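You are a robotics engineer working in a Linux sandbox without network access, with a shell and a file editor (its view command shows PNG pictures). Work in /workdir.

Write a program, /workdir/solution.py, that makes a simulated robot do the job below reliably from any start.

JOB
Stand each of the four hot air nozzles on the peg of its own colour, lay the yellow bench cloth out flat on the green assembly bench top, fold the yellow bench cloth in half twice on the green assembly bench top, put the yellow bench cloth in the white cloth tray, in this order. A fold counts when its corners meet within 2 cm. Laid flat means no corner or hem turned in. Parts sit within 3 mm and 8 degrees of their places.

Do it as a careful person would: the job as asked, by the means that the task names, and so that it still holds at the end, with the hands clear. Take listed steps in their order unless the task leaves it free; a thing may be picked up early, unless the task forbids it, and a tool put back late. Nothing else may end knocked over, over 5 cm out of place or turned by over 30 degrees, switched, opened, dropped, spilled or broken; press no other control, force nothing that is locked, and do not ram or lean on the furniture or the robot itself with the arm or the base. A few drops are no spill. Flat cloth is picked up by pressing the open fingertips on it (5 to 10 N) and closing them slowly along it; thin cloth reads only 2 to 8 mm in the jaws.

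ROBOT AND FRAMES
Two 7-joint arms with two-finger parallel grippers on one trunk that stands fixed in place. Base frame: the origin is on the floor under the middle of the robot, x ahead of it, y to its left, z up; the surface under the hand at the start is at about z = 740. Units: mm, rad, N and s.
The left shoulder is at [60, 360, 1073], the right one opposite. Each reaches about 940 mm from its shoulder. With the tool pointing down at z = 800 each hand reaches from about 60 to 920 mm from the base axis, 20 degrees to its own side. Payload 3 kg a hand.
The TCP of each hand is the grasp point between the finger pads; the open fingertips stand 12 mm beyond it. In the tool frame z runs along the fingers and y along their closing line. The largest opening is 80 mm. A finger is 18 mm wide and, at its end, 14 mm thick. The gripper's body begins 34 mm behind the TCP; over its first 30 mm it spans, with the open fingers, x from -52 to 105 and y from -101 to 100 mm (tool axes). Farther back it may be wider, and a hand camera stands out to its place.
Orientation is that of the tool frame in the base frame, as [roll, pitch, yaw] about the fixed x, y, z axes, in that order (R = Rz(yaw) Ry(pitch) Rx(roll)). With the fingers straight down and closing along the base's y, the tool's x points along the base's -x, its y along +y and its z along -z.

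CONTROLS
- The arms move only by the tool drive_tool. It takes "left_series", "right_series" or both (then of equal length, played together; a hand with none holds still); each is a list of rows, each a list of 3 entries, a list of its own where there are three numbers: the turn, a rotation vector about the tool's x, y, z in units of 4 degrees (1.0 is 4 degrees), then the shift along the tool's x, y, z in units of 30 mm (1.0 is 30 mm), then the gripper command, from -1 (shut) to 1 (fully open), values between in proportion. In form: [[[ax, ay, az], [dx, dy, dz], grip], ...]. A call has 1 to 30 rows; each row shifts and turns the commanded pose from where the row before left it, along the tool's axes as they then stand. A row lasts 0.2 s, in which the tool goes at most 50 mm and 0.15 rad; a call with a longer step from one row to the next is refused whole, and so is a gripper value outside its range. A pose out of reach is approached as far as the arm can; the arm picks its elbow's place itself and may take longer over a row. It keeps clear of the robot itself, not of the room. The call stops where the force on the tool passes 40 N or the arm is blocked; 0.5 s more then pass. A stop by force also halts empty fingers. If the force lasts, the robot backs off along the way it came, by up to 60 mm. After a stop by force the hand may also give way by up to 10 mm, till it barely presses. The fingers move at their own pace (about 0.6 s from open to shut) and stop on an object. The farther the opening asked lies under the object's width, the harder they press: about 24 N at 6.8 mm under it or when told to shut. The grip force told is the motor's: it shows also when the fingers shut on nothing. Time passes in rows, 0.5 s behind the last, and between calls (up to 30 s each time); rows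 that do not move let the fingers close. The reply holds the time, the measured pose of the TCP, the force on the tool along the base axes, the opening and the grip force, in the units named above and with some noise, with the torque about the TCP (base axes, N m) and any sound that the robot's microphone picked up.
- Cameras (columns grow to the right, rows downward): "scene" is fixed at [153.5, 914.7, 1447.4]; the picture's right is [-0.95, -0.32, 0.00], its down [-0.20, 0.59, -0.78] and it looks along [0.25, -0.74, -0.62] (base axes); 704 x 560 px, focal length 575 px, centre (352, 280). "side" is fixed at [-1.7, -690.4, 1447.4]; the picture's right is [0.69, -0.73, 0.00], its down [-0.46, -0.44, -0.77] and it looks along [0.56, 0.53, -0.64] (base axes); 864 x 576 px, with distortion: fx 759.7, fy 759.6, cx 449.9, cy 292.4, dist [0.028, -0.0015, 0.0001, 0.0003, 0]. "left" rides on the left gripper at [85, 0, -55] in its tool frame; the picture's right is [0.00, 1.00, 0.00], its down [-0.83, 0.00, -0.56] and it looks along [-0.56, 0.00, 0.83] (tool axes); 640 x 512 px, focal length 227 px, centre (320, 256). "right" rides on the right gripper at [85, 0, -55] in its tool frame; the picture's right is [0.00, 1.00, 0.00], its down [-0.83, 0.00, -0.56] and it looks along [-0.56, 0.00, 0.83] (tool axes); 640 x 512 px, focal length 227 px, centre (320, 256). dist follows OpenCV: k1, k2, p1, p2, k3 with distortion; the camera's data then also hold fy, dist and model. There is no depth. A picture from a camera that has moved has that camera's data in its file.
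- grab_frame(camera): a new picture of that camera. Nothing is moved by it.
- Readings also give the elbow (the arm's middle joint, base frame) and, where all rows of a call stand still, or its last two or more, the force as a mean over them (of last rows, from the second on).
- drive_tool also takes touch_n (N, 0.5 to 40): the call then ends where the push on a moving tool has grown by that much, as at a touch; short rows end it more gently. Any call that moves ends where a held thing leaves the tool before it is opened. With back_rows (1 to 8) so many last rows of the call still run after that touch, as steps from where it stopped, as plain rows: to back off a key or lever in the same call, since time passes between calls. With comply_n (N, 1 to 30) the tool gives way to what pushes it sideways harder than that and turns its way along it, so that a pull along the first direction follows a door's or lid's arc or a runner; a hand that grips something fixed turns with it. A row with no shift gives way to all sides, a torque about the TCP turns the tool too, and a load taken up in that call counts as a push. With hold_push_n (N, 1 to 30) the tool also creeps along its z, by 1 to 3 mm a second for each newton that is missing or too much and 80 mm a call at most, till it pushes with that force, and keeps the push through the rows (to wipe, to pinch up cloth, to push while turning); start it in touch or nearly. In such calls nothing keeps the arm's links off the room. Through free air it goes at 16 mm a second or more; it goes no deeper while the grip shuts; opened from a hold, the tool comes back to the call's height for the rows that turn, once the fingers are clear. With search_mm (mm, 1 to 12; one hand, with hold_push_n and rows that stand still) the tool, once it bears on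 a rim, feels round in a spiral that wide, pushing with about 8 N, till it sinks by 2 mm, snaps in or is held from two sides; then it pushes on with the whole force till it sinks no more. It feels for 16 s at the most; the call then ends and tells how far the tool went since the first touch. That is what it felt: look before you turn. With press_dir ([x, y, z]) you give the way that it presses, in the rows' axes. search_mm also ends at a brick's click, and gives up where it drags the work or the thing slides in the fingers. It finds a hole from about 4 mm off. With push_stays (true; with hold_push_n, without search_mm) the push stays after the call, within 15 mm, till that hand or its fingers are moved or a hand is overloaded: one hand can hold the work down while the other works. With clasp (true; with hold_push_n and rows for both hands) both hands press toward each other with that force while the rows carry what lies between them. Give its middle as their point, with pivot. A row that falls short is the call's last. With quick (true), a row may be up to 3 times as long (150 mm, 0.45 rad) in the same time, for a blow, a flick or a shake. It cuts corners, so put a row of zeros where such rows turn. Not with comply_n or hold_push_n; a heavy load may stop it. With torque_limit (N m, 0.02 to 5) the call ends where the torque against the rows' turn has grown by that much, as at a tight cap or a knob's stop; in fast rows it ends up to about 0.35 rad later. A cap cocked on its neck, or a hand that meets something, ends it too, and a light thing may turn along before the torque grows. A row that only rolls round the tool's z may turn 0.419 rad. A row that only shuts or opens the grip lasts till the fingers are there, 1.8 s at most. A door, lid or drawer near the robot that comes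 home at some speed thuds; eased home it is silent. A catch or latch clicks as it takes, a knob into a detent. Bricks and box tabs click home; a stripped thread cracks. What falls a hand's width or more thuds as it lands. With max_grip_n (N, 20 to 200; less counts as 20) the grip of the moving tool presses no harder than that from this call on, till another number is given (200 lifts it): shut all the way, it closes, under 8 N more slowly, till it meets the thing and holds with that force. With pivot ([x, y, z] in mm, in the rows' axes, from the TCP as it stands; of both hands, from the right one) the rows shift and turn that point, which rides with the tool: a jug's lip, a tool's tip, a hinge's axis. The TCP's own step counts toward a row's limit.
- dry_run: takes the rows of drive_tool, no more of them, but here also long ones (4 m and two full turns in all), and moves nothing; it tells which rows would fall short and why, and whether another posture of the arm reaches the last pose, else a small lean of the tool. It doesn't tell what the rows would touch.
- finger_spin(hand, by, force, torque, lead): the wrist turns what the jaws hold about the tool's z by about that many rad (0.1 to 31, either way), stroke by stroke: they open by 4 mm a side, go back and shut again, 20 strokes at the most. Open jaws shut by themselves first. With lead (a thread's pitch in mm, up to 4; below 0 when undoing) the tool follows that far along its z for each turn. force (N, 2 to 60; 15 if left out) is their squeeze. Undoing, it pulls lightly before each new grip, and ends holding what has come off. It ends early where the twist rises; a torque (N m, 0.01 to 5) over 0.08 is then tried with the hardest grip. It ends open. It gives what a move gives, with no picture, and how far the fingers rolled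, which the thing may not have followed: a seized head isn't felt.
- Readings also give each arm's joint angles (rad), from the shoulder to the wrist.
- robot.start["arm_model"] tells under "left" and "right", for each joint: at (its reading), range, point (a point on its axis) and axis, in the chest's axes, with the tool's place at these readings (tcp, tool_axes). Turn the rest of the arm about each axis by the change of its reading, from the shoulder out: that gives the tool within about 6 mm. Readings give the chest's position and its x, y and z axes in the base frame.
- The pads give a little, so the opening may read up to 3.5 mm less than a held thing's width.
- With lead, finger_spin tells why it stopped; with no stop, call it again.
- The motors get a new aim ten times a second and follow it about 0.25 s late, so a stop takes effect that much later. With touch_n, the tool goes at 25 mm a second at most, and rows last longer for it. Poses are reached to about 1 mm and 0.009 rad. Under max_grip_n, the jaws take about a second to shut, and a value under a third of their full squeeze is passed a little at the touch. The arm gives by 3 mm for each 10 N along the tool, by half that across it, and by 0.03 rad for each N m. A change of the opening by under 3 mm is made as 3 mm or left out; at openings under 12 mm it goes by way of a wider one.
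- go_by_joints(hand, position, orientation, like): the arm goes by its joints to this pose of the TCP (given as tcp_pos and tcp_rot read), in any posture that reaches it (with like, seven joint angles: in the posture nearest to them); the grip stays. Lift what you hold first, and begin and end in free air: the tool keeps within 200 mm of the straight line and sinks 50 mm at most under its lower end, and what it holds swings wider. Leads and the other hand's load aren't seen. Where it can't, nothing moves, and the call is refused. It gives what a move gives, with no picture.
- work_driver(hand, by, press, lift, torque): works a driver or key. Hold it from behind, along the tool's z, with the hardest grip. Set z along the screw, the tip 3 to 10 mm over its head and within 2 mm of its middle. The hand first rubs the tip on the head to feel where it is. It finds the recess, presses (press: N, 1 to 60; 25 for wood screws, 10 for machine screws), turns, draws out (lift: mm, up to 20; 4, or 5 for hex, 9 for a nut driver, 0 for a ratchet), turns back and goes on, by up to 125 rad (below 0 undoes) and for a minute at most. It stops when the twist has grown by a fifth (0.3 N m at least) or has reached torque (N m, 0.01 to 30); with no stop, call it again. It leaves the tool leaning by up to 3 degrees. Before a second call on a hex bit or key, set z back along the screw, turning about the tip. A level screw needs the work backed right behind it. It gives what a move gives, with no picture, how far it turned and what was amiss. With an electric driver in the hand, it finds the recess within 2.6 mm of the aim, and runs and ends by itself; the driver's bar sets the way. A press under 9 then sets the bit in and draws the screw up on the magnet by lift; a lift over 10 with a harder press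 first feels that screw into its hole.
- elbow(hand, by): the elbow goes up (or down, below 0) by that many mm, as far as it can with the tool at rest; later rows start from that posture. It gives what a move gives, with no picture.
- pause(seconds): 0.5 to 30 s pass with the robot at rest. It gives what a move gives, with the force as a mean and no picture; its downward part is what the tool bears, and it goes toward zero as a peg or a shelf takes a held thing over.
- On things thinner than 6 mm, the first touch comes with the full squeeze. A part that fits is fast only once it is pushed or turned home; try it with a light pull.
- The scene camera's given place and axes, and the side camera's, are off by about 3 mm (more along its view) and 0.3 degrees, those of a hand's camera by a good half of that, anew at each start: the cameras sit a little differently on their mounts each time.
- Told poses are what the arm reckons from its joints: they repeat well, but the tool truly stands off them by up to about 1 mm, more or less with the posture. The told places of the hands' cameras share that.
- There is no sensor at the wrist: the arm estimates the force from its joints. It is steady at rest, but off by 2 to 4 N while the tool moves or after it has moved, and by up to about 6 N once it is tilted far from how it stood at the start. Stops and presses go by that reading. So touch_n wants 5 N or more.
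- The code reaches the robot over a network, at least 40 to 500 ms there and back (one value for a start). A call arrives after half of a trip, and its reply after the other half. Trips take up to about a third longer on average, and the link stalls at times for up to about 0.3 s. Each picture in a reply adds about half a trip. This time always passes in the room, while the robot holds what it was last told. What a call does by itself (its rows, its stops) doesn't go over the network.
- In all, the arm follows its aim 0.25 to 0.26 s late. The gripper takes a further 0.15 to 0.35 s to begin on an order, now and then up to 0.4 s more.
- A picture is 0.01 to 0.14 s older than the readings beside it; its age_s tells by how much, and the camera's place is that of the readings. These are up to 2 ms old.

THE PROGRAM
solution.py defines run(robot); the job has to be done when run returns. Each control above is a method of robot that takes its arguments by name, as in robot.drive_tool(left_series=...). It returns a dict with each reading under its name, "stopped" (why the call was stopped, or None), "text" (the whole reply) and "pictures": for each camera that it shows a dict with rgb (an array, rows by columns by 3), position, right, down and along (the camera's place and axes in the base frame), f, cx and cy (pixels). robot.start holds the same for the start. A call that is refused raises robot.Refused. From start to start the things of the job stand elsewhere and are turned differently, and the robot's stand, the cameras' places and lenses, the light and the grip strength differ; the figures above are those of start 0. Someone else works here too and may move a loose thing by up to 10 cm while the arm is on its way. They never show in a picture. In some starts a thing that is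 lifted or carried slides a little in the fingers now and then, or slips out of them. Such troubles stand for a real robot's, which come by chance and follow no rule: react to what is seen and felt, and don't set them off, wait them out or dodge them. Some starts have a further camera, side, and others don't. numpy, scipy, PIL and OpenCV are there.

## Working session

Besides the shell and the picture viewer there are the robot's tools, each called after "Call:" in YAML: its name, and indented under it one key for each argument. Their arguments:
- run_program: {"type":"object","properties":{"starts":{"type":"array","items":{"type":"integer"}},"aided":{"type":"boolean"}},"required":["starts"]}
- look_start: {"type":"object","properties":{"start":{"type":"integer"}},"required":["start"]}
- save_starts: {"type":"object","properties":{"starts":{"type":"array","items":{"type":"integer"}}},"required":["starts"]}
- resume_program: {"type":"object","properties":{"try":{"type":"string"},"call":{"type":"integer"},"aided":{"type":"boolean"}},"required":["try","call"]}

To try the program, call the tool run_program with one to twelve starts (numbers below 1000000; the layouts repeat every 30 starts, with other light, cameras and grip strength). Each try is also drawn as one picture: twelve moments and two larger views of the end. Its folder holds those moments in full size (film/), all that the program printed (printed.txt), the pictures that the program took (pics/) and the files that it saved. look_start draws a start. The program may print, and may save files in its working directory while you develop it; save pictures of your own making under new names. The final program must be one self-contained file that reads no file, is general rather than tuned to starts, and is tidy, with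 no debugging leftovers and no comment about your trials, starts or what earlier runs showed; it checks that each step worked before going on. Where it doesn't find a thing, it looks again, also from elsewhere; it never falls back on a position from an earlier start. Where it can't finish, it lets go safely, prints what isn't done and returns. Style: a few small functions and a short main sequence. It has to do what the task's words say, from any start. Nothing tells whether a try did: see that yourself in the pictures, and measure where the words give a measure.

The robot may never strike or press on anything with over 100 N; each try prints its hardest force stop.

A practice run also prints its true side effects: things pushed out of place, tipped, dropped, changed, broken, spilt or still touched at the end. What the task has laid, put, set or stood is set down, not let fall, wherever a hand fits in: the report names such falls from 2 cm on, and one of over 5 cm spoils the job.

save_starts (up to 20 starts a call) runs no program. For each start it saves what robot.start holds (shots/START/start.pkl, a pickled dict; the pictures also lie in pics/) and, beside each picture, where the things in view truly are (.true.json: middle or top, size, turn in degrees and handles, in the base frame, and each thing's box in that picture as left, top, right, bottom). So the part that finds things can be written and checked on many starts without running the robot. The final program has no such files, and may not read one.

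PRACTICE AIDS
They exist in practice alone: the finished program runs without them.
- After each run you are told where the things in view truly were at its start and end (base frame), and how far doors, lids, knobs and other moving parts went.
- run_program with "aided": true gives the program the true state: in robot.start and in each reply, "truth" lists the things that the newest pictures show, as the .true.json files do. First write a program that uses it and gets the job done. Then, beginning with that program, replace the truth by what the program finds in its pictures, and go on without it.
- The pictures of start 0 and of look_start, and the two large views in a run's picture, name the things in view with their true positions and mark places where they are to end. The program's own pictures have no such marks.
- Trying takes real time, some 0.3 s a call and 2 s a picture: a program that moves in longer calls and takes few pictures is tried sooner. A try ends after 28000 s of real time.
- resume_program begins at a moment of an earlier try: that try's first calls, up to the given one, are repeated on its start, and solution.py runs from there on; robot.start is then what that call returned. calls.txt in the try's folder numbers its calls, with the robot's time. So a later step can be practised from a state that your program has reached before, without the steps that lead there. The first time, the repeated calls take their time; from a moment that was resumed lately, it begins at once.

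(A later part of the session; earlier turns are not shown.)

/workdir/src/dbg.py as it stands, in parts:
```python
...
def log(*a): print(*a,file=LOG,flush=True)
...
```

Call:
run_program:
  starts: [0,18,21,28]
  aided: true

```text
start 0: the program ran to its end; ended at 221 s after 114 calls; force stops 0; side effects: none; picture: runs/016_start0/film.png
truly, at the start (base frame, mm): fine nozzle middle [442.0, -249.0, 769.0], turned 41.0 degrees; small nozzle middle [515.0, -213.0, 769.0], turned 78.0 degrees; medium nozzle middle [390.0, -384.0, 751.0], turned -123.0 degrees; wide nozzle middle [469.0, -307.0, 769.0], turned -85.0 degrees; yellow bench cloth middle [534.0, 97.0, 766.0], its own corners [[578.0, 140.0, 741.0], [627.0, 75.0, 750.0], [516.0, 14.0, 745.0], [523.0, 235.0, 741.0]], 17% lying open; green assembly bench top top [700.0, 60.0, 740.0], turned -90.0 degrees; white cloth tray top [562.0, 409.0, 744.0], turned 85.0 degrees; nozzle rack middle [585.0, -300.0, 760.0], turned -90.0 degrees; nozzle panel middle [535.0, -300.0, 744.0], turned -90.0 degrees; cloth tray middle [562.0, 409.0, 755.0], turned -95.0 degrees
truly, at the end (base frame, mm): fine nozzle middle [589.0, -234.0, 781.0], turned 42.0 degrees; small nozzle middle [589.0, -278.0, 781.0], turned 167.0 degrees; medium nozzle middle [589.0, -322.0, 781.0], turned -16.0 degrees; wide nozzle middle [589.0, -366.0, 781.0], turned -166.0 degrees; yellow bench cloth middle [534.0, 97.0, 766.0], its own corners [[578.0, 140.0, 741.0], [627.0, 75.0, 750.0], [516.0, 14.0, 745.0], [523.0, 235.0, 741.0]], 17% lying open; green assembly bench top top [700.0, 60.0, 740.0], turned -90.0 degrees; white cloth tray top [562.0, 409.0, 744.0], turned 85.0 degrees; nozzle rack middle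 [585.0, -300.0, 760.0], turned -90.0 degrees; nozzle panel middle [535.0, -300.0, 744.0], turned -90.0 degrees; cloth tray middle [562.0, 409.0, 755.0], turned -95.0 degrees
done

start 18: the program ran to its end; ended at 289 s after 152 calls; force stops 0; side effects: none; picture: runs/016_start18/film.png
truly, at the start (base frame, mm): fine nozzle middle [402.0, -447.0, 752.0], turned -81.0 degrees; small nozzle middle [517.0, -257.0, 752.0], turned -179.0 degrees; medium nozzle middle [497.0, -396.0, 769.0], turned -40.0 degrees; wide nozzle middle [444.0, -333.0, 769.0], turned -47.0 degrees; yellow bench cloth middle [552.0, -7.0, 763.0], its own corners [[618.0, 7.0, 741.0], [621.0, -73.0, 749.0], [462.0, -34.0, 741.0], [608.0, 116.0, 763.0]], 16% lying open; green assembly bench top top [700.0, -40.0, 740.0], turned -90.0 degrees; white cloth tray top [564.0, 319.0, 744.0], turned 89.0 degrees; nozzle rack middle [585.0, -400.0, 760.0], turned -90.0 degrees; nozzle panel middle [535.0, -400.0, 744.0], turned -90.0 degrees
truly, at the end (base frame, mm): fine nozzle middle [588.0, -334.0, 781.0], turned -13.0 degrees; small nozzle middle [588.0, -378.0, 781.0], turned 82.0 degrees; medium nozzle middle [589.0, -423.0, 781.0], turned -42.0 degrees; wide nozzle middle [588.0, -466.0, 781.0], turned -47.0 degrees; yellow bench cloth middle [552.0, -7.0, 763.0], its own corners [[618.0, 7.0, 741.0], [621.0, -73.0, 749.0], [462.0, -34.0, 741.0], [608.0, 116.0, 763.0]], 16% lying open; green assembly bench top top [700.0, -40.0, 740.0], turned -90.0 degrees; white cloth tray top [564.0, 319.0, 744.0], turned 89.0 degrees; nozzle rack middle [585.0, -400.0, 760.0], turned -90.0 degrees; nozzle panel middle [535.0, -400.0, 744.0], turned -90.0 degrees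; cloth tray middle [564.0, 319.0, 755.0], turned -91.0 degrees
done

start 21: the program ran to its end; ended at 287 s after 148 calls; force stops 0; side effects: none; picture: runs/016_start21/film.png
truly, at the start (base frame, mm): fine nozzle middle [409.0, -164.0, 752.0], turned -137.0 degrees; small nozzle middle [531.0, -288.0, 769.0], turned 179.0 degrees; medium nozzle middle [462.0, -372.0, 769.0], turned -113.0 degrees; wide nozzle middle [392.0, -325.0, 752.0], turned -49.0 degrees; yellow bench cloth middle [550.0, 83.0, 766.0], its own corners [[593.0, 91.0, 741.0], [614.0, 17.0, 751.0], [482.0, 56.0, 742.0], [607.0, 193.0, 758.0]], 14% lying open; green assembly bench top top [700.0, 60.0, 740.0], turned -90.0 degrees; white cloth tray top [664.0, 389.0, 744.0], turned 81.0 degrees; nozzle rack middle [585.0, -300.0, 760.0], turned -90.0 degrees; nozzle panel middle [535.0, -300.0, 744.0], turned -90.0 degrees; cloth tray middle [664.0, 389.0, 755.0], turned -99.0 degrees
truly, at the end (base frame, mm): fine nozzle middle [589.0, -238.0, 781.0], turned -15.0 degrees; small nozzle middle [589.0, -281.0, 781.0], turned -91.0 degrees; medium nozzle middle [588.0, -326.0, 781.0], turned -58.0 degrees; wide nozzle middle [588.0, -370.0, 781.0], turned -91.0 degrees; yellow bench cloth middle [550.0, 83.0, 766.0], its own corners [[593.0, 91.0, 741.0], [614.0, 17.0, 751.0], [482.0, 56.0, 742.0], [607.0, 193.0, 758.0]], 14% lying open; green assembly bench top top [700.0, 60.0, 740.0], turned -90.0 degrees; white cloth tray top [664.0, 389.0, 744.0], turned 81.0 degrees; nozzle rack middle [584.0, -303.0, 760.0], turned -91.0 degrees; nozzle panel middle [535.0, -300.0, 744.0], turned -90.0 degrees; cloth tray middle [664.0, 389.0, 755.0], turned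 -99.0 degrees
done

start 28: the program ran to its end; ended at 202 s after 117 calls; force stops 0; side effects: none; picture: runs/016_start28/film.png
truly, at the start (base frame, mm): fine nozzle middle [434.0, -441.0, 752.0], turned -13.0 degrees; small nozzle middle [500.0, -247.0, 769.0], turned -111.0 degrees; medium nozzle middle [506.0, -396.0, 769.0], turned 25.0 degrees; wide nozzle middle [450.0, -253.0, 769.0], turned -41.0 degrees; yellow bench cloth middle [556.0, 87.0, 761.0], its own corners [[632.0, 131.0, 741.0], [645.0, 45.0, 757.0], [523.0, 1.0, 741.0], [557.0, 199.0, 767.0]], 17% lying open; green assembly bench top top [700.0, 60.0, 740.0], turned -90.0 degrees; white cloth tray top [623.0, 373.0, 744.0], turned 93.0 degrees; nozzle panel middle [535.0, -300.0, 744.0], turned -90.0 degrees; nozzle rack middle [585.0, -300.0, 760.0], turned -90.0 degrees; cloth tray middle [623.0, 373.0, 755.0], turned -87.0 degrees
truly, at the end (base frame, mm): fine nozzle middle [590.0, -235.0, 781.0], turned -47.0 degrees; small nozzle middle [590.0, -279.0, 781.0], turned -72.0 degrees; medium nozzle middle [590.0, -323.0, 781.0], turned 96.0 degrees; wide nozzle middle [590.0, -367.0, 781.0], turned -42.0 degrees; yellow bench cloth middle [556.0, 87.0, 761.0], its own corners [[632.0, 131.0, 741.0], [645.0, 45.0, 757.0], [523.0, 1.0, 741.0], [557.0, 199.0, 767.0]], 17% lying open; green assembly bench top top [700.0, 60.0, 740.0], turned -90.0 degrees; white cloth tray top [623.0, 373.0, 744.0], turned 93.0 degrees; nozzle rack middle [585.0, -300.0, 760.0], turned -90.0 degrees; nozzle panel middle [535.0, -300.0, 744.0], turned -90.0 degrees; cloth tray middle [623.0, 373.0, 755.0], turned -87.0 degrees
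done
```

```bash
cd /workdir; cat > nsum.sh <<'E'
for d in runs/$1_start*; do echo -n "== $d: "; grep -E "lower_until|since the first|FORCE-STOP|out of reach|put_aside|closely = None|LEFT-TOOL|thud|= None$" $d/log.txt | grep -v "put_on\|stand_up" | sed -E "s/   > lower_until_touch = /L/; s/.*(#[0-9]+).*(FORCE-STOP|LEFT-TOOL|thud|out of reach).*/\1 \2/; s/.*since the first touch': (.*)\}/search\1/; s/   > //" | cut -c1-80 | tr '\n' ' '; grep -E '^\[' $d/log.txt | tail -1 | cut -c1-12; done
E
sh nsum.sh 016
```

```text
== runs/016_start0: L0.5 L1.8 L-0.3 L0.2 L2.2 L1.5 [ 439] #114 
== runs/016_start18: L0.6 L0.3 #61 LEFT-TOOL put_aside = None L0.2 L2.8 L1.7 L-0.8 L0.9 L2.2 [ 547] #152 
== runs/016_start21: L0.8 look_closely = None L-0.1 L0.7 L0.8 L1.1 L0.9 L2.2 L10.0 search[-1.8, -3.1, -0.1] [ 569] #148 
== runs/016_start28: L9.3 search[-0.5, 0.5, -9.1] L10.8 search[-0.7, -0.2, -9.1] L9.3 search[-1.0, 0.1, -9.2] L-0.2 L0.2 L1.5 [ 413] #117 
```

```bash
cd /workdir; ls; ls src src/old runs; cat mk.sh; cat src/a_rig.py
```

```text
__pycache__
dev.py
mk.sh
mont.py
nsum.sh
pics
runs
shots
solution.py
src
start0
summ.py
t1.py
t2.py
t3.py
t4.py
view
vis.py
runs:
003_start0
004_start0
005_start0
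006_start0
007_start0
008_start0
009_start0
010_start0
011_start0
012_start0
013_start0
014_start1
014_start10
014_start13
014_start18
014_start25
014_start3
015_start0
015_start1
015_start10
015_start13
015_start14
015_start18
015_start21
015_start25
015_start28
015_start3
015_start4
015_start5
016_start0
016_start18
016_start21
016_start28

src:
a_rig.py
b_noz_see.py
c_noz_do.py
dbg.py
old
x1.py
x2.py

src/old:
e1.py
e10.py
e2.py
e3.py
e4.py
e5.py
e6.py
e7.py
e8.py
e9.py
exp_base.py
#!/bin/sh
cd /workdir; cat src/[a-h]_*.py src/dbg.py src/$1.py > solution.py; python3 -m py_compile solution.py; date
"""Stand four nozzles on their pegs, spread a cloth, fold it twice and put it in the tray.

Lengths are in mm and angles in degrees, in the robot's base frame.
"""
from functools import cached_property
from itertools import product
from typing import NamedTuple

import cv2
import numpy as np
from scipy import ndimage
from scipy.optimize import least_squares, minimize
from scipy.spatial.transform import Rotation

BENCH_Z = 740.0
BENCH_TINT = np.array([-0.33, 0.0, -0.20], np.float32)
HANDS = ("left", "right")
UP = np.array([0.0, 0.0, 1.0])


class Trouble(Exception):
    """A step could not be carried out."""


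class Slipped(Exception):
    """A grip missed or was lost; the step can be tried again."""


def vec(*values):
    return np.array(values, float)


def unit(v):
    return np.asarray(v, float) / max(np.linalg.norm(v), 1e-9)


def length(v):
    return float(np.linalg.norm(v))


def heading(angle):
    """The level unit vector at this angle from the x axis."""
    return vec(np.cos(np.radians(angle)), np.sin(np.radians(angle)), 0)


def bearing(v):
    return float(np.degrees(np.arctan2(v[1], v[0])))


def wrap(angle, middle=0.0, period=360.0):
    return (angle - middle + period / 2) % period - period / 2 + middle


def at_height(p, z):
    return vec(p[0], p[1], z)


# ---------------------------------------------------------------- moving

FINGERS_DOWN = np.diag([-1.0, 1.0, -1.0])


class Pose(NamedTuple):
    """A hand's aim. At yaw 0 its camera is on the robot's side; tilt lowers the camera."""
    p: np.ndarray
    yaw: float = 0.0
    tilt: float = 0.0
    roll: float = 0.0
    jaw: float = 80.0
    step: float = 45.0

    @property
    def axes(self):
        turn = Rotation.from_euler("ZYX", [self.yaw, -self.tilt, self.roll], degrees=True)
        return turn.as_matrix() @ FINGERS_DOWN

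    def but(self, **changes):
        return self._replace(**changes)

    def moved(self, shift, **changes):
        return self._replace(p=self.p + shift, **changes)

    def backed(self, distance, **changes):
        return self.moved(-distance * self.axes[:, 2], **changes)

    def at_height(self, z, **changes):
        return self._replace(p=at_height(self.p, z), **changes)

    def towards(self, other, share):
        return Pose(*(a + (b - a) * share for a, b in zip(self, other)))


def rows_needed(start, end):
    turn = length([end.yaw - start.yaw, end.tilt - start.tilt, end.roll - start.roll])
    return int(np.ceil(max(length(end.p - start.p) / end.step, turn / min(7.5, end.step / 2), 1)))


def row_between(start, end):
    turn = Rotation.from_matrix(start.axes.T @ end.axes).as_rotvec(degrees=True)
    shift = start.axes.T @ (end.p - start.p)
    return [(turn / 4).tolist(), (shift / 30).tolist(), float(np.clip(end.jaw / 40 - 1, -1, 1))]


class Rig:
    """Moves the hands through lists of poses and keeps the latest readings."""

    def __init__(self, robot):
        self.robot = robot
        self.reading = robot.start
        self.aim = {hand: Pose(None) for hand in HANDS}
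        self.mount = {hand: np.zeros(6) for hand in HANDS}
        for hand in HANDS:
            self.aim[hand] = self.measured(hand)

    def measured(self, hand):
        axes = Rotation.from_euler("xyz", self.reading[hand + "_tcp_rot"]).as_matrix()
        yaw, pitch, roll = Rotation.from_matrix(axes @ FINGERS_DOWN).as_euler("ZYX", degrees=True)
        aim = self.aim[hand]
        return Pose(vec(*self.reading[hand + "_tcp_pos"]), wrap(yaw, aim.yaw), -pitch, roll, aim.jaw)

    def opening(self, hand):
        return self.reading[hand + "_opening"]

    def force(self, hand):
        return vec(*self.reading[hand + "_force"])

    def track(self, paths):
        """Every hand's pose, row by row, from its present aim along its path."""
        track = {hand: [self.aim[hand]] for hand in paths}
        for leg in zip(*paths.values()):
            starts = [track[hand][-1] for hand in paths]
            count = max(map(rows_needed, starts, leg))
            for hand, start, end in zip(paths, starts, leg):
                track[hand] += [start.towards(end, (i + 1) / count) for i in range(count)]
        return track

    def move(self, paths, **options):
        """Follows the paths together. Returns why it ended early, or None."""
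        track = self.track(paths)
        for first in range(0, len(next(iter(track.values()))) - 1, 30):
            part = {hand: poses[first:first + 31] for hand, poses in track.items()}
            series = {hand + "_series": list(map(row_between, poses, poses[1:])) for hand, poses in part.items()}
            self.reading = self.robot.drive_tool(**series, **options)
            reason = self.reading["stopped"] or next((key for key in self.reading if "out of reach" in key), None)
            for hand, poses in part.items():
                self.aim[hand] = poses[-1].but(step=45.0)
                if reason or "hold_push_n" in options:
                    self.aim[hand] = self.measured(hand)
            if reason:
                return reason
        return None

    def go(self, hand, *poses, **options):
        return self.move({hand: poses}, **options)

    def reaches(self, paths):
        """Whether the arms can follow the paths; nothing moves."""
        series = {}
        for hand, poses in paths.items():
            poses = [self.aim[hand], *poses]
            series[hand + "_series"] = list(map(row_between, poses, poses[1:]))
        try:
            return "every row is in reach" in self.robot.dry_run(**series)
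        except self.robot.Refused:
            return False

    def pause(self, seconds=0.5):
        self.reading = self.robot.pause(seconds=seconds)

    def look(self, hand):
        return View(self.robot.grab_frame(camera=hand)["pictures"][hand], self.mount[hand])


# ---------------------------------------------------------------- seeing

class View:
    """A picture with its camera; mount corrects the camera's place and turn in its own axes."""

    def __init__(self, picture, mount=np.zeros(6)):
        self.picture = picture
        self.rgb = np.ascontiguousarray(picture["rgb"])
        axes = np.array([picture["right"], picture["down"], picture["along"]], float).T
        self.place = vec(*picture["position"]) + axes @ mount[:3]
        self.axes = axes @ Rotation.from_rotvec(mount[3:], degrees=True).as_matrix()
        self.focal = picture["f"]
        self.centre = vec(picture["cx"], picture["cy"]) - 0.5

    def pixel(self, points):
        local = (np.asarray(points, float) - self.place) @ self.axes
        return self.centre + self.focal * local[..., :2] / np.maximum(local[..., 2:], 1e-3)

    def ray(self, pixels):
        flat = (np.asarray(pixels, float) - self.centre) / self.focal
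        return np.concatenate([flat, np.ones_like(flat[..., :1])], -1) @ self.axes.T

    def on_level(self, pixels, z):
        rays = self.ray(pixels)
        return self.place + rays * (z - self.place[2]) / np.minimum(rays[..., 2:], -1e-6)

    @cached_property
    def logs(self):
        """Log red, green and blue, balanced so that the green bench top has its usual tint."""
        logs = np.log(cv2.GaussianBlur(self.rgb.astype(np.float32), (0, 0), 0.8) + 6)
        tint = logs - logs[..., 1:2]
        bench = (tint[..., 0] < -0.15) & (tint[..., 2] < -0.05)
        return logs + BENCH_TINT - np.median(tint[bench], 0) if bench.mean() > 0.05 else logs

    @cached_property
    def cues(self):
        """How strongly each pixel looks like each collar colour, or like metal, from -1 to 1."""
        red, green, blue = np.moveaxis(self.logs, -1, 0)
        coarse = np.clip(self.logs[::2, ::2] * 44, 0, 255).astype(np.uint8)
        ground = cv2.resize(cv2.medianBlur(coarse, 41), red.shape[::-1]) / np.float32(44)
        blue_bench = ndimage.maximum_filter(ground[..., 2] - ground[..., 0], 41) > 0.4
        yellow_hue = np.minimum(red - green + 0.1, green - red + 0.45)
        green_hue = np.minimum(green - blue, green - red) - 0.2
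        cues = {"red": np.minimum(red - green - 0.45, green - blue + 0.3),
                "yellow": np.minimum(green - blue - 0.6, 2 * yellow_hue) - 9 * ndimage.maximum_filter(self.cloth, 9),
                "green": 2 * np.minimum(green - (red + blue) / 2 - 0.36, green_hue),
                "blue": np.minimum(blue - red - np.where(blue_bench, 0.66, 0.4), blue - green - 0.1)}
        change = self.logs - ground
        strange = np.linalg.norm(change - 0.85 * change.mean(-1, keepdims=True), axis=-1)
        cues["metal"] = np.minimum(2.5 * (strange - 0.1), -np.max(list(cues.values()), 0))
        return {name: np.clip(cue / 0.15, -1, 1) for name, cue in cues.items()}

    @cached_property
    def cloth(self):
        """The pixels of the patches of cloth yellow that are larger than a nozzle or run out of the picture."""
        red, green, blue = np.moveaxis(self.logs, -1, 0)
        yellow = (green - blue > 0.42) & (red - green > -0.08) & (red - green < 0.5)
        core = ndimage.binary_opening(yellow, np.ones((3, 3)))
        _, patches, stats, middles = cv2.connectedComponentsWithStats(core.astype(np.uint8))
        left, top, width, _, pixels = stats.T
        large = (self.area(middles, pixels, BENCH_Z + 15) > 1300) | (left == 0) | (top == 0) | (left + width == red.shape[1])
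        return ndimage.binary_fill_holes(core & large[patches])

    def area(self, middles, pixels, z):
        """The area, square to the line of sight, of patches of so many pixels that lie at this height."""
        depths = (self.on_level(middles, z) - self.place) @ self.axes[:, 2]
        return pixels * (depths / self.focal) ** 2 / np.linalg.norm(self.ray(middles), axis=-1)

    def sample(self, image, points, outside=0.0):
        """The image's values where the points show; outside where the hand hides them."""
        columns, rows = np.moveaxis(self.pixel(points), -1, 0)
        values = ndimage.map_coordinates(image, [rows, columns], order=1, cval=outside)
        hidden = (rows > 430) | ((rows > 312) & (np.abs(columns - self.centre[0]) > 75))
        return np.where(hidden, outside, values)


def blobs(view, colour, z, least, most):
    """The middle pixels of the patches of a colour whose area, taken at this height, lies between the bounds."""
    mask = ndimage.binary_opening(view.cues[colour] > -0.3, np.ones((3, 3)))
    _, _, stats, middles = cv2.connectedComponentsWithStats(mask.astype(np.uint8))
    areas = view.area(middles[1:], stats[1:, cv2.CC_STAT_AREA], z)
    return middles[1:][(areas > least) & (areas < most)]
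```

```bash
cd /workdir; cat src/b_noz_see.py src/c_noz_do.py
```

```text
# ---------------------------------------------------------------- finding pegs and nozzles

TUBE_RADIUS = {"blue": 7.0, "green": 4.6, "yellow": 3.3, "red": 2.2}
COLLAR_RADIUS = 13.0
PANEL_Z, RACK_Z, PEG_Z = 748.0, 760.0, 772.0
PEG_PITCH, DOT_TO_PEG = 44.0, 22.0


class Nozzle(NamedTuple):
    colour: str
    base: np.ndarray
    axis: np.ndarray

    @property
    def standing(self):
        return self.axis[2] > 0.8

    def point(self, height):
        return self.base + height * self.axis


class Rack(NamedTuple):
    """The middle of the row of pegs, and the bearing of the side that faces away from their colour dots."""
    x: float
    y: float
    turn: float

    def point(self, x, y, z=RACK_Z):
        return vec(self.x, self.y, z) + x * heading(self.turn) + y * heading(self.turn + 90)

    def peg(self, colour):
        return self.point(0, (list(TUBE_RADIUS).index(colour) - 1.5) * PEG_PITCH)

    def dot(self, colour):
        return self.peg(colour) - DOT_TO_PEG * heading(self.turn)

    def covers(self, points, margin=0.0):
        offsets = points - self.point(-4, 0)
        return (abs(offsets @ heading(self.turn)) < 26 + margin) & (abs(offsets @ heading(self.turn + 90)) < 88 + margin)

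    def carries(self, nozzle):
        offset = nozzle.base - self.peg(nozzle.colour)
        return nozzle.standing and length(offset[:2]) < 6 and offset[2] < 6


class Site(NamedTuple):
    """The rack as last seen, and as first seen across the far end of its panel."""
    rack: Rack
    panel: Rack

    def floor(self, points):
        """The height of what carries a thing at these places."""
        offsets = points - self.panel.point(-54, 0)
        on_panel = (abs(offsets @ heading(self.panel.turn)) < 98) & (abs(offsets @ heading(self.panel.turn + 90)) < 103)
        return np.select([self.rack.covers(points), on_panel], [RACK_Z, PANEL_Z], BENCH_Z)


def nozzle_skin(colour):
    """Patches of a nozzle's surface: place and area vector about its own axis, and whether they are collar."""
    tube = TUBE_RADIUS[colour]
    outline = vec([0, 0], [COLLAR_RADIUS, 0], [COLLAR_RADIUS, 16], [12.5, 19], [tube, 31], [tube, 43], [0, 43])
    angles = np.radians(np.arange(0, 360, 15))
    out = np.stack([np.cos(angles), np.sin(angles), 0 * angles], -1)
    places, areas, collar = [], [], []
    for index, (start, end) in enumerate(zip(outline, outline[1:])):
        count = int(np.ceil(length(end - start) / 1.6))
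        dr, dh = (end - start) / count
        for share in (np.arange(count) + 0.5) / count:
            radius, height = start + share * (end - start)
            places.append(radius * out + height * UP)
            areas.append((dh * out - dr * UP) * radius * np.radians(15))
            collar += [index < 2] * len(out)
    return np.concatenate(places), np.concatenate(areas), np.array(collar)


def resting(guesses, site):
    """Bases and axes for guesses of the collar's middle (x, y, height over its rest), bearing and lean."""
    frames = Rotation.from_euler("ZY", guesses[:, 3:], degrees=True).as_matrix()
    axes = frames[:, :, 2]
    middles = guesses[:, :3].copy()
    middles[:, 2] += site.floor(middles) + 8 * abs(axes[:, 2]) + COLLAR_RADIUS * np.hypot(axes[:, 0], axes[:, 1])
    return middles - 8 * axes, frames


def nozzle_match(views, colour, skin, bases, frames):
    """The area, summed over the views, in which each placed nozzle agrees with the pictures."""
    places, areas, collar = skin
    points = bases[:, None] + places @ frames.transpose(0, 2, 1)
    facing = areas @ frames.transpose(0, 2, 1)
    total = 0
    for view in views:
        sight = view.place - points
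        seen = np.maximum((facing * sight).sum(-1) / np.linalg.norm(sight, axis=-1), 0)
        total += (seen[:, collar] * view.sample(view.cues[colour], points[:, collar])).sum(1)
        total += (seen[:, ~collar] * view.sample(view.cues["metal"], points[:, ~collar])).sum(1) * 0.4
    return total


def climb(score, guesses, spread, low, high, rounds=8):
    """Random search that narrows round the best guesses. Returns the best one and its score."""
    dice = np.random.default_rng(0)
    for narrowing in 0.65 ** np.arange(rounds):
        guesses = np.clip(guesses, low, high)
        scores = score(guesses)
        best = guesses[np.argsort(-scores)[:5]]
        guesses = np.r_[best, np.repeat(best, 8, 0) + dice.normal(size=(40, len(spread))) * spread * narrowing]
    return best[0], scores.max()


def fit_nozzle(views, colour, near, site, may_lie=True):
    """The standing or lying nozzle near a place that explains the pictures best, and its match."""
    skin = nozzle_skin(colour)
    x, y = near[:2]

    def search(guesses, spread, leans, rise):
        low, high = vec(x - 25, y - 25, -2, -720, leans[0]), vec(x + 25, y + 25, rise, 720, leans[1])
        return climb(lambda g: nozzle_match(views, colour, skin, *resting(g, site)), vec(*guesses), spread, low, high)

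    shifts = list(product((-8, 0, 8), repeat=2))
    found = [search([(x + dx, y + dy, 0, 0, 0) for dx, dy in shifts], vec(4, 4, 2, 0, 0), (0, 0),
                    12 if site.rack.covers(near) else 2)]
    if may_lie:
        spread = vec(3, 3, 1, 12, 5)
        guess, match = search([(x + dx, y + dy, 0, turn, 102) for dx, dy in shifts for turn in range(0, 360, 30)],
                              spread, (90, 113), 3)
        found += [(guess, match), search([guess + vec(0, 0, 0, turn, 0) for turn in range(160, 201, 10)], spread, (90, 113), 3)]
    guess, match = max(found, key=lambda result: result[1])
    bases, frames = resting(guess[None], site)
    return Nozzle(colour, bases[0], frames[0, :, 2]), match


def is_bare(views, rack, colour):
    """Whether the coloured top of this peg shows."""
    top = at_height(rack.peg(colour), PEG_Z) + 4 * vec([1, 0, 0], [-1, 0, 0], [0, 1, 0], [0, -1, 0])
    return sum(view.sample(view.cues[colour], top).mean() for view in views) > -0.3


def find_nozzle(views, colour, site):
    """The nozzle of this colour, or None if the views do not show it."""
    peg = site.rack.peg(colour)
    places = []
    for view in views:
        for place in view.on_level(blobs(view, colour, 756, 25, 1100), 756):
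            if length(place - peg) < 420 and all(length(place - other) > 14 for other in places):
                places.append(place)
    fits = [fit_nozzle(views, colour, place, site) for place in places if length(place - peg) > 32]
    fits = [fit for fit in fits if length(fit[0].point(8) - peg) > 24]
    if not is_bare(views, site.rack, colour):
        fits.append(fit_nozzle(views, colour, peg, site, may_lie=False))
    nozzle, match = max(fits, key=lambda fit: fit[1], default=(None, 0))
    return nozzle if match > 120 else None


def dot_row(view):
    """The pixels of the rack's colour dots, by colour, if at least three show in their even row."""
    dots = [(rank, colour, pixel, view.on_level(pixel, RACK_Z))
            for rank, colour in enumerate(TUBE_RADIUS) for pixel in blobs(view, colour, RACK_Z, 15, 120)]
    rows = [{}]
    for (first, _, _, start), (second, _, _, end) in product(dots, repeat=2):
        step = (end - start) / max(second - first, 1)
        if second > first and abs(length(step) - PEG_PITCH) < 2.5:
            rows.append({colour: pixel for rank, colour, pixel, place in dots
                         if length(start + (rank - first) * step - place) < 4})
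    row = max(rows, key=len)
    return row if len(row) >= 3 else {}


def dot_misfit(rack, view, row):
    return np.concatenate([view.pixel(rack.dot(colour)) - pixel for colour, pixel in row.items()])


def find_rack(rig, near):
    """The rack and a view of it: first from close over the given place, then from higher up."""
    for shift in ((20, 0, 0), (-60, 0, 40), (60, 80, 40), (60, -80, 40), (-40, -90, 60), (-40, 90, 60), (0, 0, 120)):
        rig.go("right", eased(Pose(at_height(near, 900) + shift)))
        view = rig.look("right")
        if row := dot_row(view):
            middle = view.on_level(vec(*row.values()), RACK_Z).mean(0)
            return Rack(*least_squares(lambda v: dot_misfit(Rack(*v), view, row), [*middle[:2], 0]).x), view
    raise Trouble("the nozzle rack was not found")


def calibrate(rig, rack):
    """Finds the true seat of the right hand's camera from views all round the rack's dots."""
    sights = []
    for yaw in (-60, 30, 120):
        rig.go("right", Pose(rack.point(-DOT_TO_PEG, 0, 880) - 25 * heading(yaw), yaw))
        view = rig.look("right")
        if row := dot_row(view):
            sights.append((view.picture, row))

    def misfit(values):
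        seen = [dot_misfit(Rack(*values[6:]), View(picture, values[:6]), row) / 0.3 for picture, row in sights]
        return np.concatenate([*seen, values[:3] / 1.5, values[3:6] / 0.15])

    fit = least_squares(misfit, [0] * 6 + list(rack), loss="soft_l1")
    if np.abs(fit.fun).max() < 10:
        rig.mount["right"] = fit.x[:6]


def survey(rig, site):
    """The site and its nozzles as they are now. Adds views from other sides while a nozzle is missing."""
    rack, view = find_rack(rig, site.rack.point(0, 0))
    site, views = site._replace(rack=rack), [view]
    for x, y, z, yaw in ((-90, -70, 930, 90), (-20, 0, 940, 180), (80, -40, 960, 120), (-130, 0, 960, 0),
                         (-60, 60, 980, -70), (0, -60, 1060, 60)):
        rig.go("right", eased(Pose(site.panel.point(x, y, z), yaw, 3)))
        views.append(rig.look("right"))
        if len(views) > 2:
            nozzles = [find_nozzle(views[-3:], colour, site) for colour in TUBE_RADIUS]
            if all(nozzles):
                break
    return site, [nozzle for nozzle in nozzles if nozzle]


# ---------------------------------------------------------------- putting the nozzles on their pegs

RIGHT_SHOULDER = vec(60, -360, 1073)
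CARRY_Z = 845.0
GRIP_HEIGHT = 15.0


def eased(pose):
    """Leans a pose close to the right shoulder, which the folded elbow could not reach upright."""
    out = (pose.p - RIGHT_SHOULDER)[:2]
    lean = np.clip((300 - length(out)) / 3.5, 0, 25) * heading(bearing(out) - pose.yaw)
    return pose.but(tilt=pose.tilt - lean[0], roll=pose.roll - lean[1])


def obstacles(site, nozzles):
    """Balls (x, y, z, radius) that stand for the rack, the panel's edge and the nozzles."""
    balls = [(*site.rack.point(x, y, RACK_Z - 7), 7) for x in (-23, 15) for y in range(-81, 82, 9)]
    balls += [(*site.panel.point(x, y, PANEL_Z - 4), 4) for x in (-145, 37) for y in range(-96, 97, 8)]
    balls += [(*site.panel.point(x, y, PANEL_Z - 4), 4) for x in range(-145, 38, 8) for y in (-96, 96)]
    balls += [(*nozzle.point(height), radius) for nozzle in nozzles for height, radius in ((8, 15), (24, 9), (37, 7))]
    return vec(*balls)


def clearance(pose, balls):
    """The least gap between the hand (fingertips, fingers, body, block, camera) and the balls."""
    half = pose.jaw / 2
    low = vec([-10, half, -10], [-12, half, -36], [-22, 0, -130], [-53, 0, -90], [70, 0, -90])
    high = vec([10, half + 15, 12], [12, half + 27, -10], [22, 101, -34], [-22, 20, -45], [115, 18, -46])
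    local = (balls[:, :3] - pose.p) @ pose.axes
    local[:, 1] = abs(local[:, 1])
    outside = np.maximum(np.maximum(low[:, None] - local, local - high[:, None]), 0)
    return float((np.linalg.norm(outside, axis=-1) - balls[:, 3]).min())


def best_grasp(nozzle, site, balls):
    """The grasp with the most room, on the collar unless a lying nozzle is too crowded there."""
    floor = float(site.floor(nozzle.point(8)))
    if nozzle.standing:
        place = at_height(nozzle.base, max(nozzle.base[2] - 2, floor) + GRIP_HEIGHT)
        choices = [Pose(place, yaw, jaw=40) for yaw in range(0, 180, 10)]
        return max(choices, key=lambda pose: min(clearance(pose, balls), 12) - abs(pose.yaw - 90) / 100)
    yaws = [yaw for yaw in bearing(nozzle.axis) + vec(-180, 0, 180, 360) if -80 < yaw < 180]
    tube_jaw = max(2 * TUBE_RADIUS[nozzle.colour] + 10, 16)
    by_collar = [Pose(at_height(nozzle.point(GRIP_HEIGHT), floor + 18), yaw, jaw=jaw) for yaw in yaws for jaw in (40, 34)]
    by_tube = [Pose(at_height(nozzle.point(39), floor + 14.5), yaw, jaw=tube_jaw) for yaw in yaws]
    grasp = max(by_collar, key=lambda pose: min(clearance(pose, balls), 2))
    fallback = max(by_tube, key=lambda pose: clearance(pose, balls))
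    return fallback if clearance(grasp, balls) < min(-3, clearance(fallback, balls)) else grasp


def look_closely(rig, nozzle, yaw, site):
    """The nozzle as seen from nearby, from two sides; None if it is no longer there."""
    views = []
    for turn in (yaw + 80 if yaw < 110 else yaw - 80, yaw):
        rig.go("right", eased(Pose(at_height(nozzle.point(15), CARRY_Z), turn)))
        views.append(rig.look("right"))
    seen, _ = fit_nozzle(views, nozzle.colour, nozzle.point(8), site)
    skin, frame = nozzle_skin(seen.colour), Rotation.align_vectors(seen.axis, UP)[0].as_matrix()
    there = nozzle_match(views[-1:], seen.colour, skin, seen.base[None], frame[None])[0] > 40
    peg_only = length(seen.point(8) - site.rack.peg(seen.colour)) < 24 and is_bare(views, site.rack, seen.colour)
    return seen if there and not peg_only else None


def shut(rig, hand):
    """Shuts the fingers where they are and returns the width that they hold."""
    closed = rig.aim[hand].but(jaw=0)
    rig.go(hand, closed, closed)
    return rig.opening(hand)


def carry(rig, *poses, **options):
    """Moves the right hand with what it holds, and tells if that has shifted in the fingers or left them."""
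    width = rig.opening("right")
    rig.go("right", *(pose.but(jaw=0) for pose in poses), **options)
    if abs(rig.opening("right") - width) > 2:
        raise Slipped


def pick(rig, grasp):
    """Takes a nozzle and lifts it."""
    above = eased(grasp.at_height(CARRY_Z))
    rig.go("right", above, above.towards(grasp, 0.5).but(step=25))
    rig.go("right", grasp.but(step=5), touch_n=8)
    least = 22 if grasp.jaw > 30 else 2
    if rig.measured("right").p[2] > grasp.p[2] + 3 or not least < shut(rig, "right") < 29:
        let_go(rig, grasp.jaw)
        raise Slipped
    carry(rig, above.towards(grasp, 0.7).but(step=10), above.but(step=25))


def let_go(rig, jaw=40):
    """Opens the right hand and takes it up out of the way."""
    pose = rig.aim["right"].but(jaw=jaw)
    rig.go("right", pose, pose, pose.backed(25, step=12), eased(Pose(at_height(pose.p, CARRY_Z + 20), pose.yaw, jaw=jaw)))


def free_place(site, balls):
    """A place on the bench beyond the panel with room to lean the hand both ways."""
    places = [Pose(site.panel.point(150, y, BENCH_Z + 18), 90, jaw=0) for y in (10, -30, 60, 110)]
    return max(places, key=lambda pose: min(20, *(clearance(pose.but(tilt=tilt), balls) for tilt in (-50, 0, 35))))


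def lower_until_touch(rig, pose, start=20):
    """Comes down on to the pose from above; returns how far above it the held thing touched."""
    carry(rig, pose.moved(start * UP, step=25))
    carry(rig, pose.but(step=4), touch_n=7)
    return rig.measured("right").p[2] - pose.p[2]


def put_aside(rig, place):
    """Sets whatever the right hand still holds down at the free place."""
    if 2 < rig.opening("right") < 30 and rig.aim["right"].jaw == 0:
        rig.go("right", eased(rig.aim["right"].at_height(CARRY_Z + 25, step=20)), place.at_height(CARRY_Z + 25))
        rig.go("right", place.at_height(BENCH_Z + 60))
        rig.go("right", place.at_height(BENCH_Z + 14, step=5), touch_n=7)
    let_go(rig)


def stand_up(rig, nozzle, grasp, site, place):
    """Lays the held nozzle down, takes it again leaning over its tip, and turns it on to its collar."""
    tip_ahead = nozzle.axis @ heading(grasp.yaw) > 0
    over_tip, over_collar = (-50, 35) if tip_ahead else (33, -52)
    shift = (nozzle.point(GRIP_HEIGHT) - grasp.p) @ heading(grasp.yaw) * heading(place.yaw)
    carry(rig, place.at_height(CARRY_Z))
    lower_until_touch(rig, place.at_height(BENCH_Z + grasp.p[2] - site.floor(nozzle.point(8))))
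    loose = place.moved(shift, jaw=38)
    rig.go("right", rig.aim["right"].but(jaw=38), loose.but(step=8), loose.but(tilt=over_tip))
    if shut(rig, "right") > 22:
        turned = place.but(tilt=over_collar)
        carry(rig, rig.aim["right"].moved(25 * UP, step=15), turned.moved(25 * UP))
        lower_until_touch(rig, turned.at_height(BENCH_Z + 16), 14)
    let_go(rig, 46)


def put_on_peg(rig, colour, rack):
    """Slides the held nozzle on to its peg, feeling for the peg if the rim lands on it."""
    over = Pose(at_height(rack.peg(colour), CARRY_Z), rack.turn + 90)
    carry(rig, over)
    view = rig.look("right")
    pegs = view.on_level(blobs(view, colour, PEG_Z - 6, 200, 520), PEG_Z - 6)
    pegs = [peg for peg in pegs if length((peg - over.p)[:2]) < 12]
    if not pegs:
        raise Slipped
    seat = over.but(p=at_height(pegs[0], RACK_Z + GRIP_HEIGHT))
    if 6 < lower_until_touch(rig, seat.moved(-2 * UP), 26) < 22:
        carry(rig, rig.aim["right"], rig.aim["right"], hold_push_n=10, search_mm=5)
    if rig.measured("right").p[2] > seat.p[2] + 6:
        raise Slipped
    let_go(rig, 38)


def rack_nozzles(rig):
    """Puts nozzles on their pegs, the standing ones first, until all four are seen seated."""
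    rack, _ = find_rack(rig, vec(540, -330, 0))
    calibrate(rig, rack)
    site = Site(rack, rack)
    for _ in range(20):
        site, nozzles = survey(rig, site)
        loose = [nozzle for nozzle in nozzles if not site.rack.carries(nozzle)]
        if not loose and len(nozzles) < len(TUBE_RADIUS):
            raise Trouble("a nozzle was not found")
        if not loose:
            return site
        nozzle = max(loose, key=lambda nozzle: (nozzle.standing, nozzle.base[0]))
        balls = obstacles(site, [other for other in nozzles if other is not nozzle])
        nozzle = look_closely(rig, nozzle, best_grasp(nozzle, site, balls).yaw, site)
        if nozzle is None or site.rack.carries(nozzle):
            continue
        grasp, place = best_grasp(nozzle, site, balls), free_place(site, balls)
        try:
            pick(rig, grasp)
            if nozzle.standing:
                put_on_peg(rig, nozzle.colour, site.rack)
            else:
                stand_up(rig, nozzle, grasp, site, place)
        except Slipped:
            put_aside(rig, place)
    raise Trouble("not all nozzles could be put on their pegs")
```

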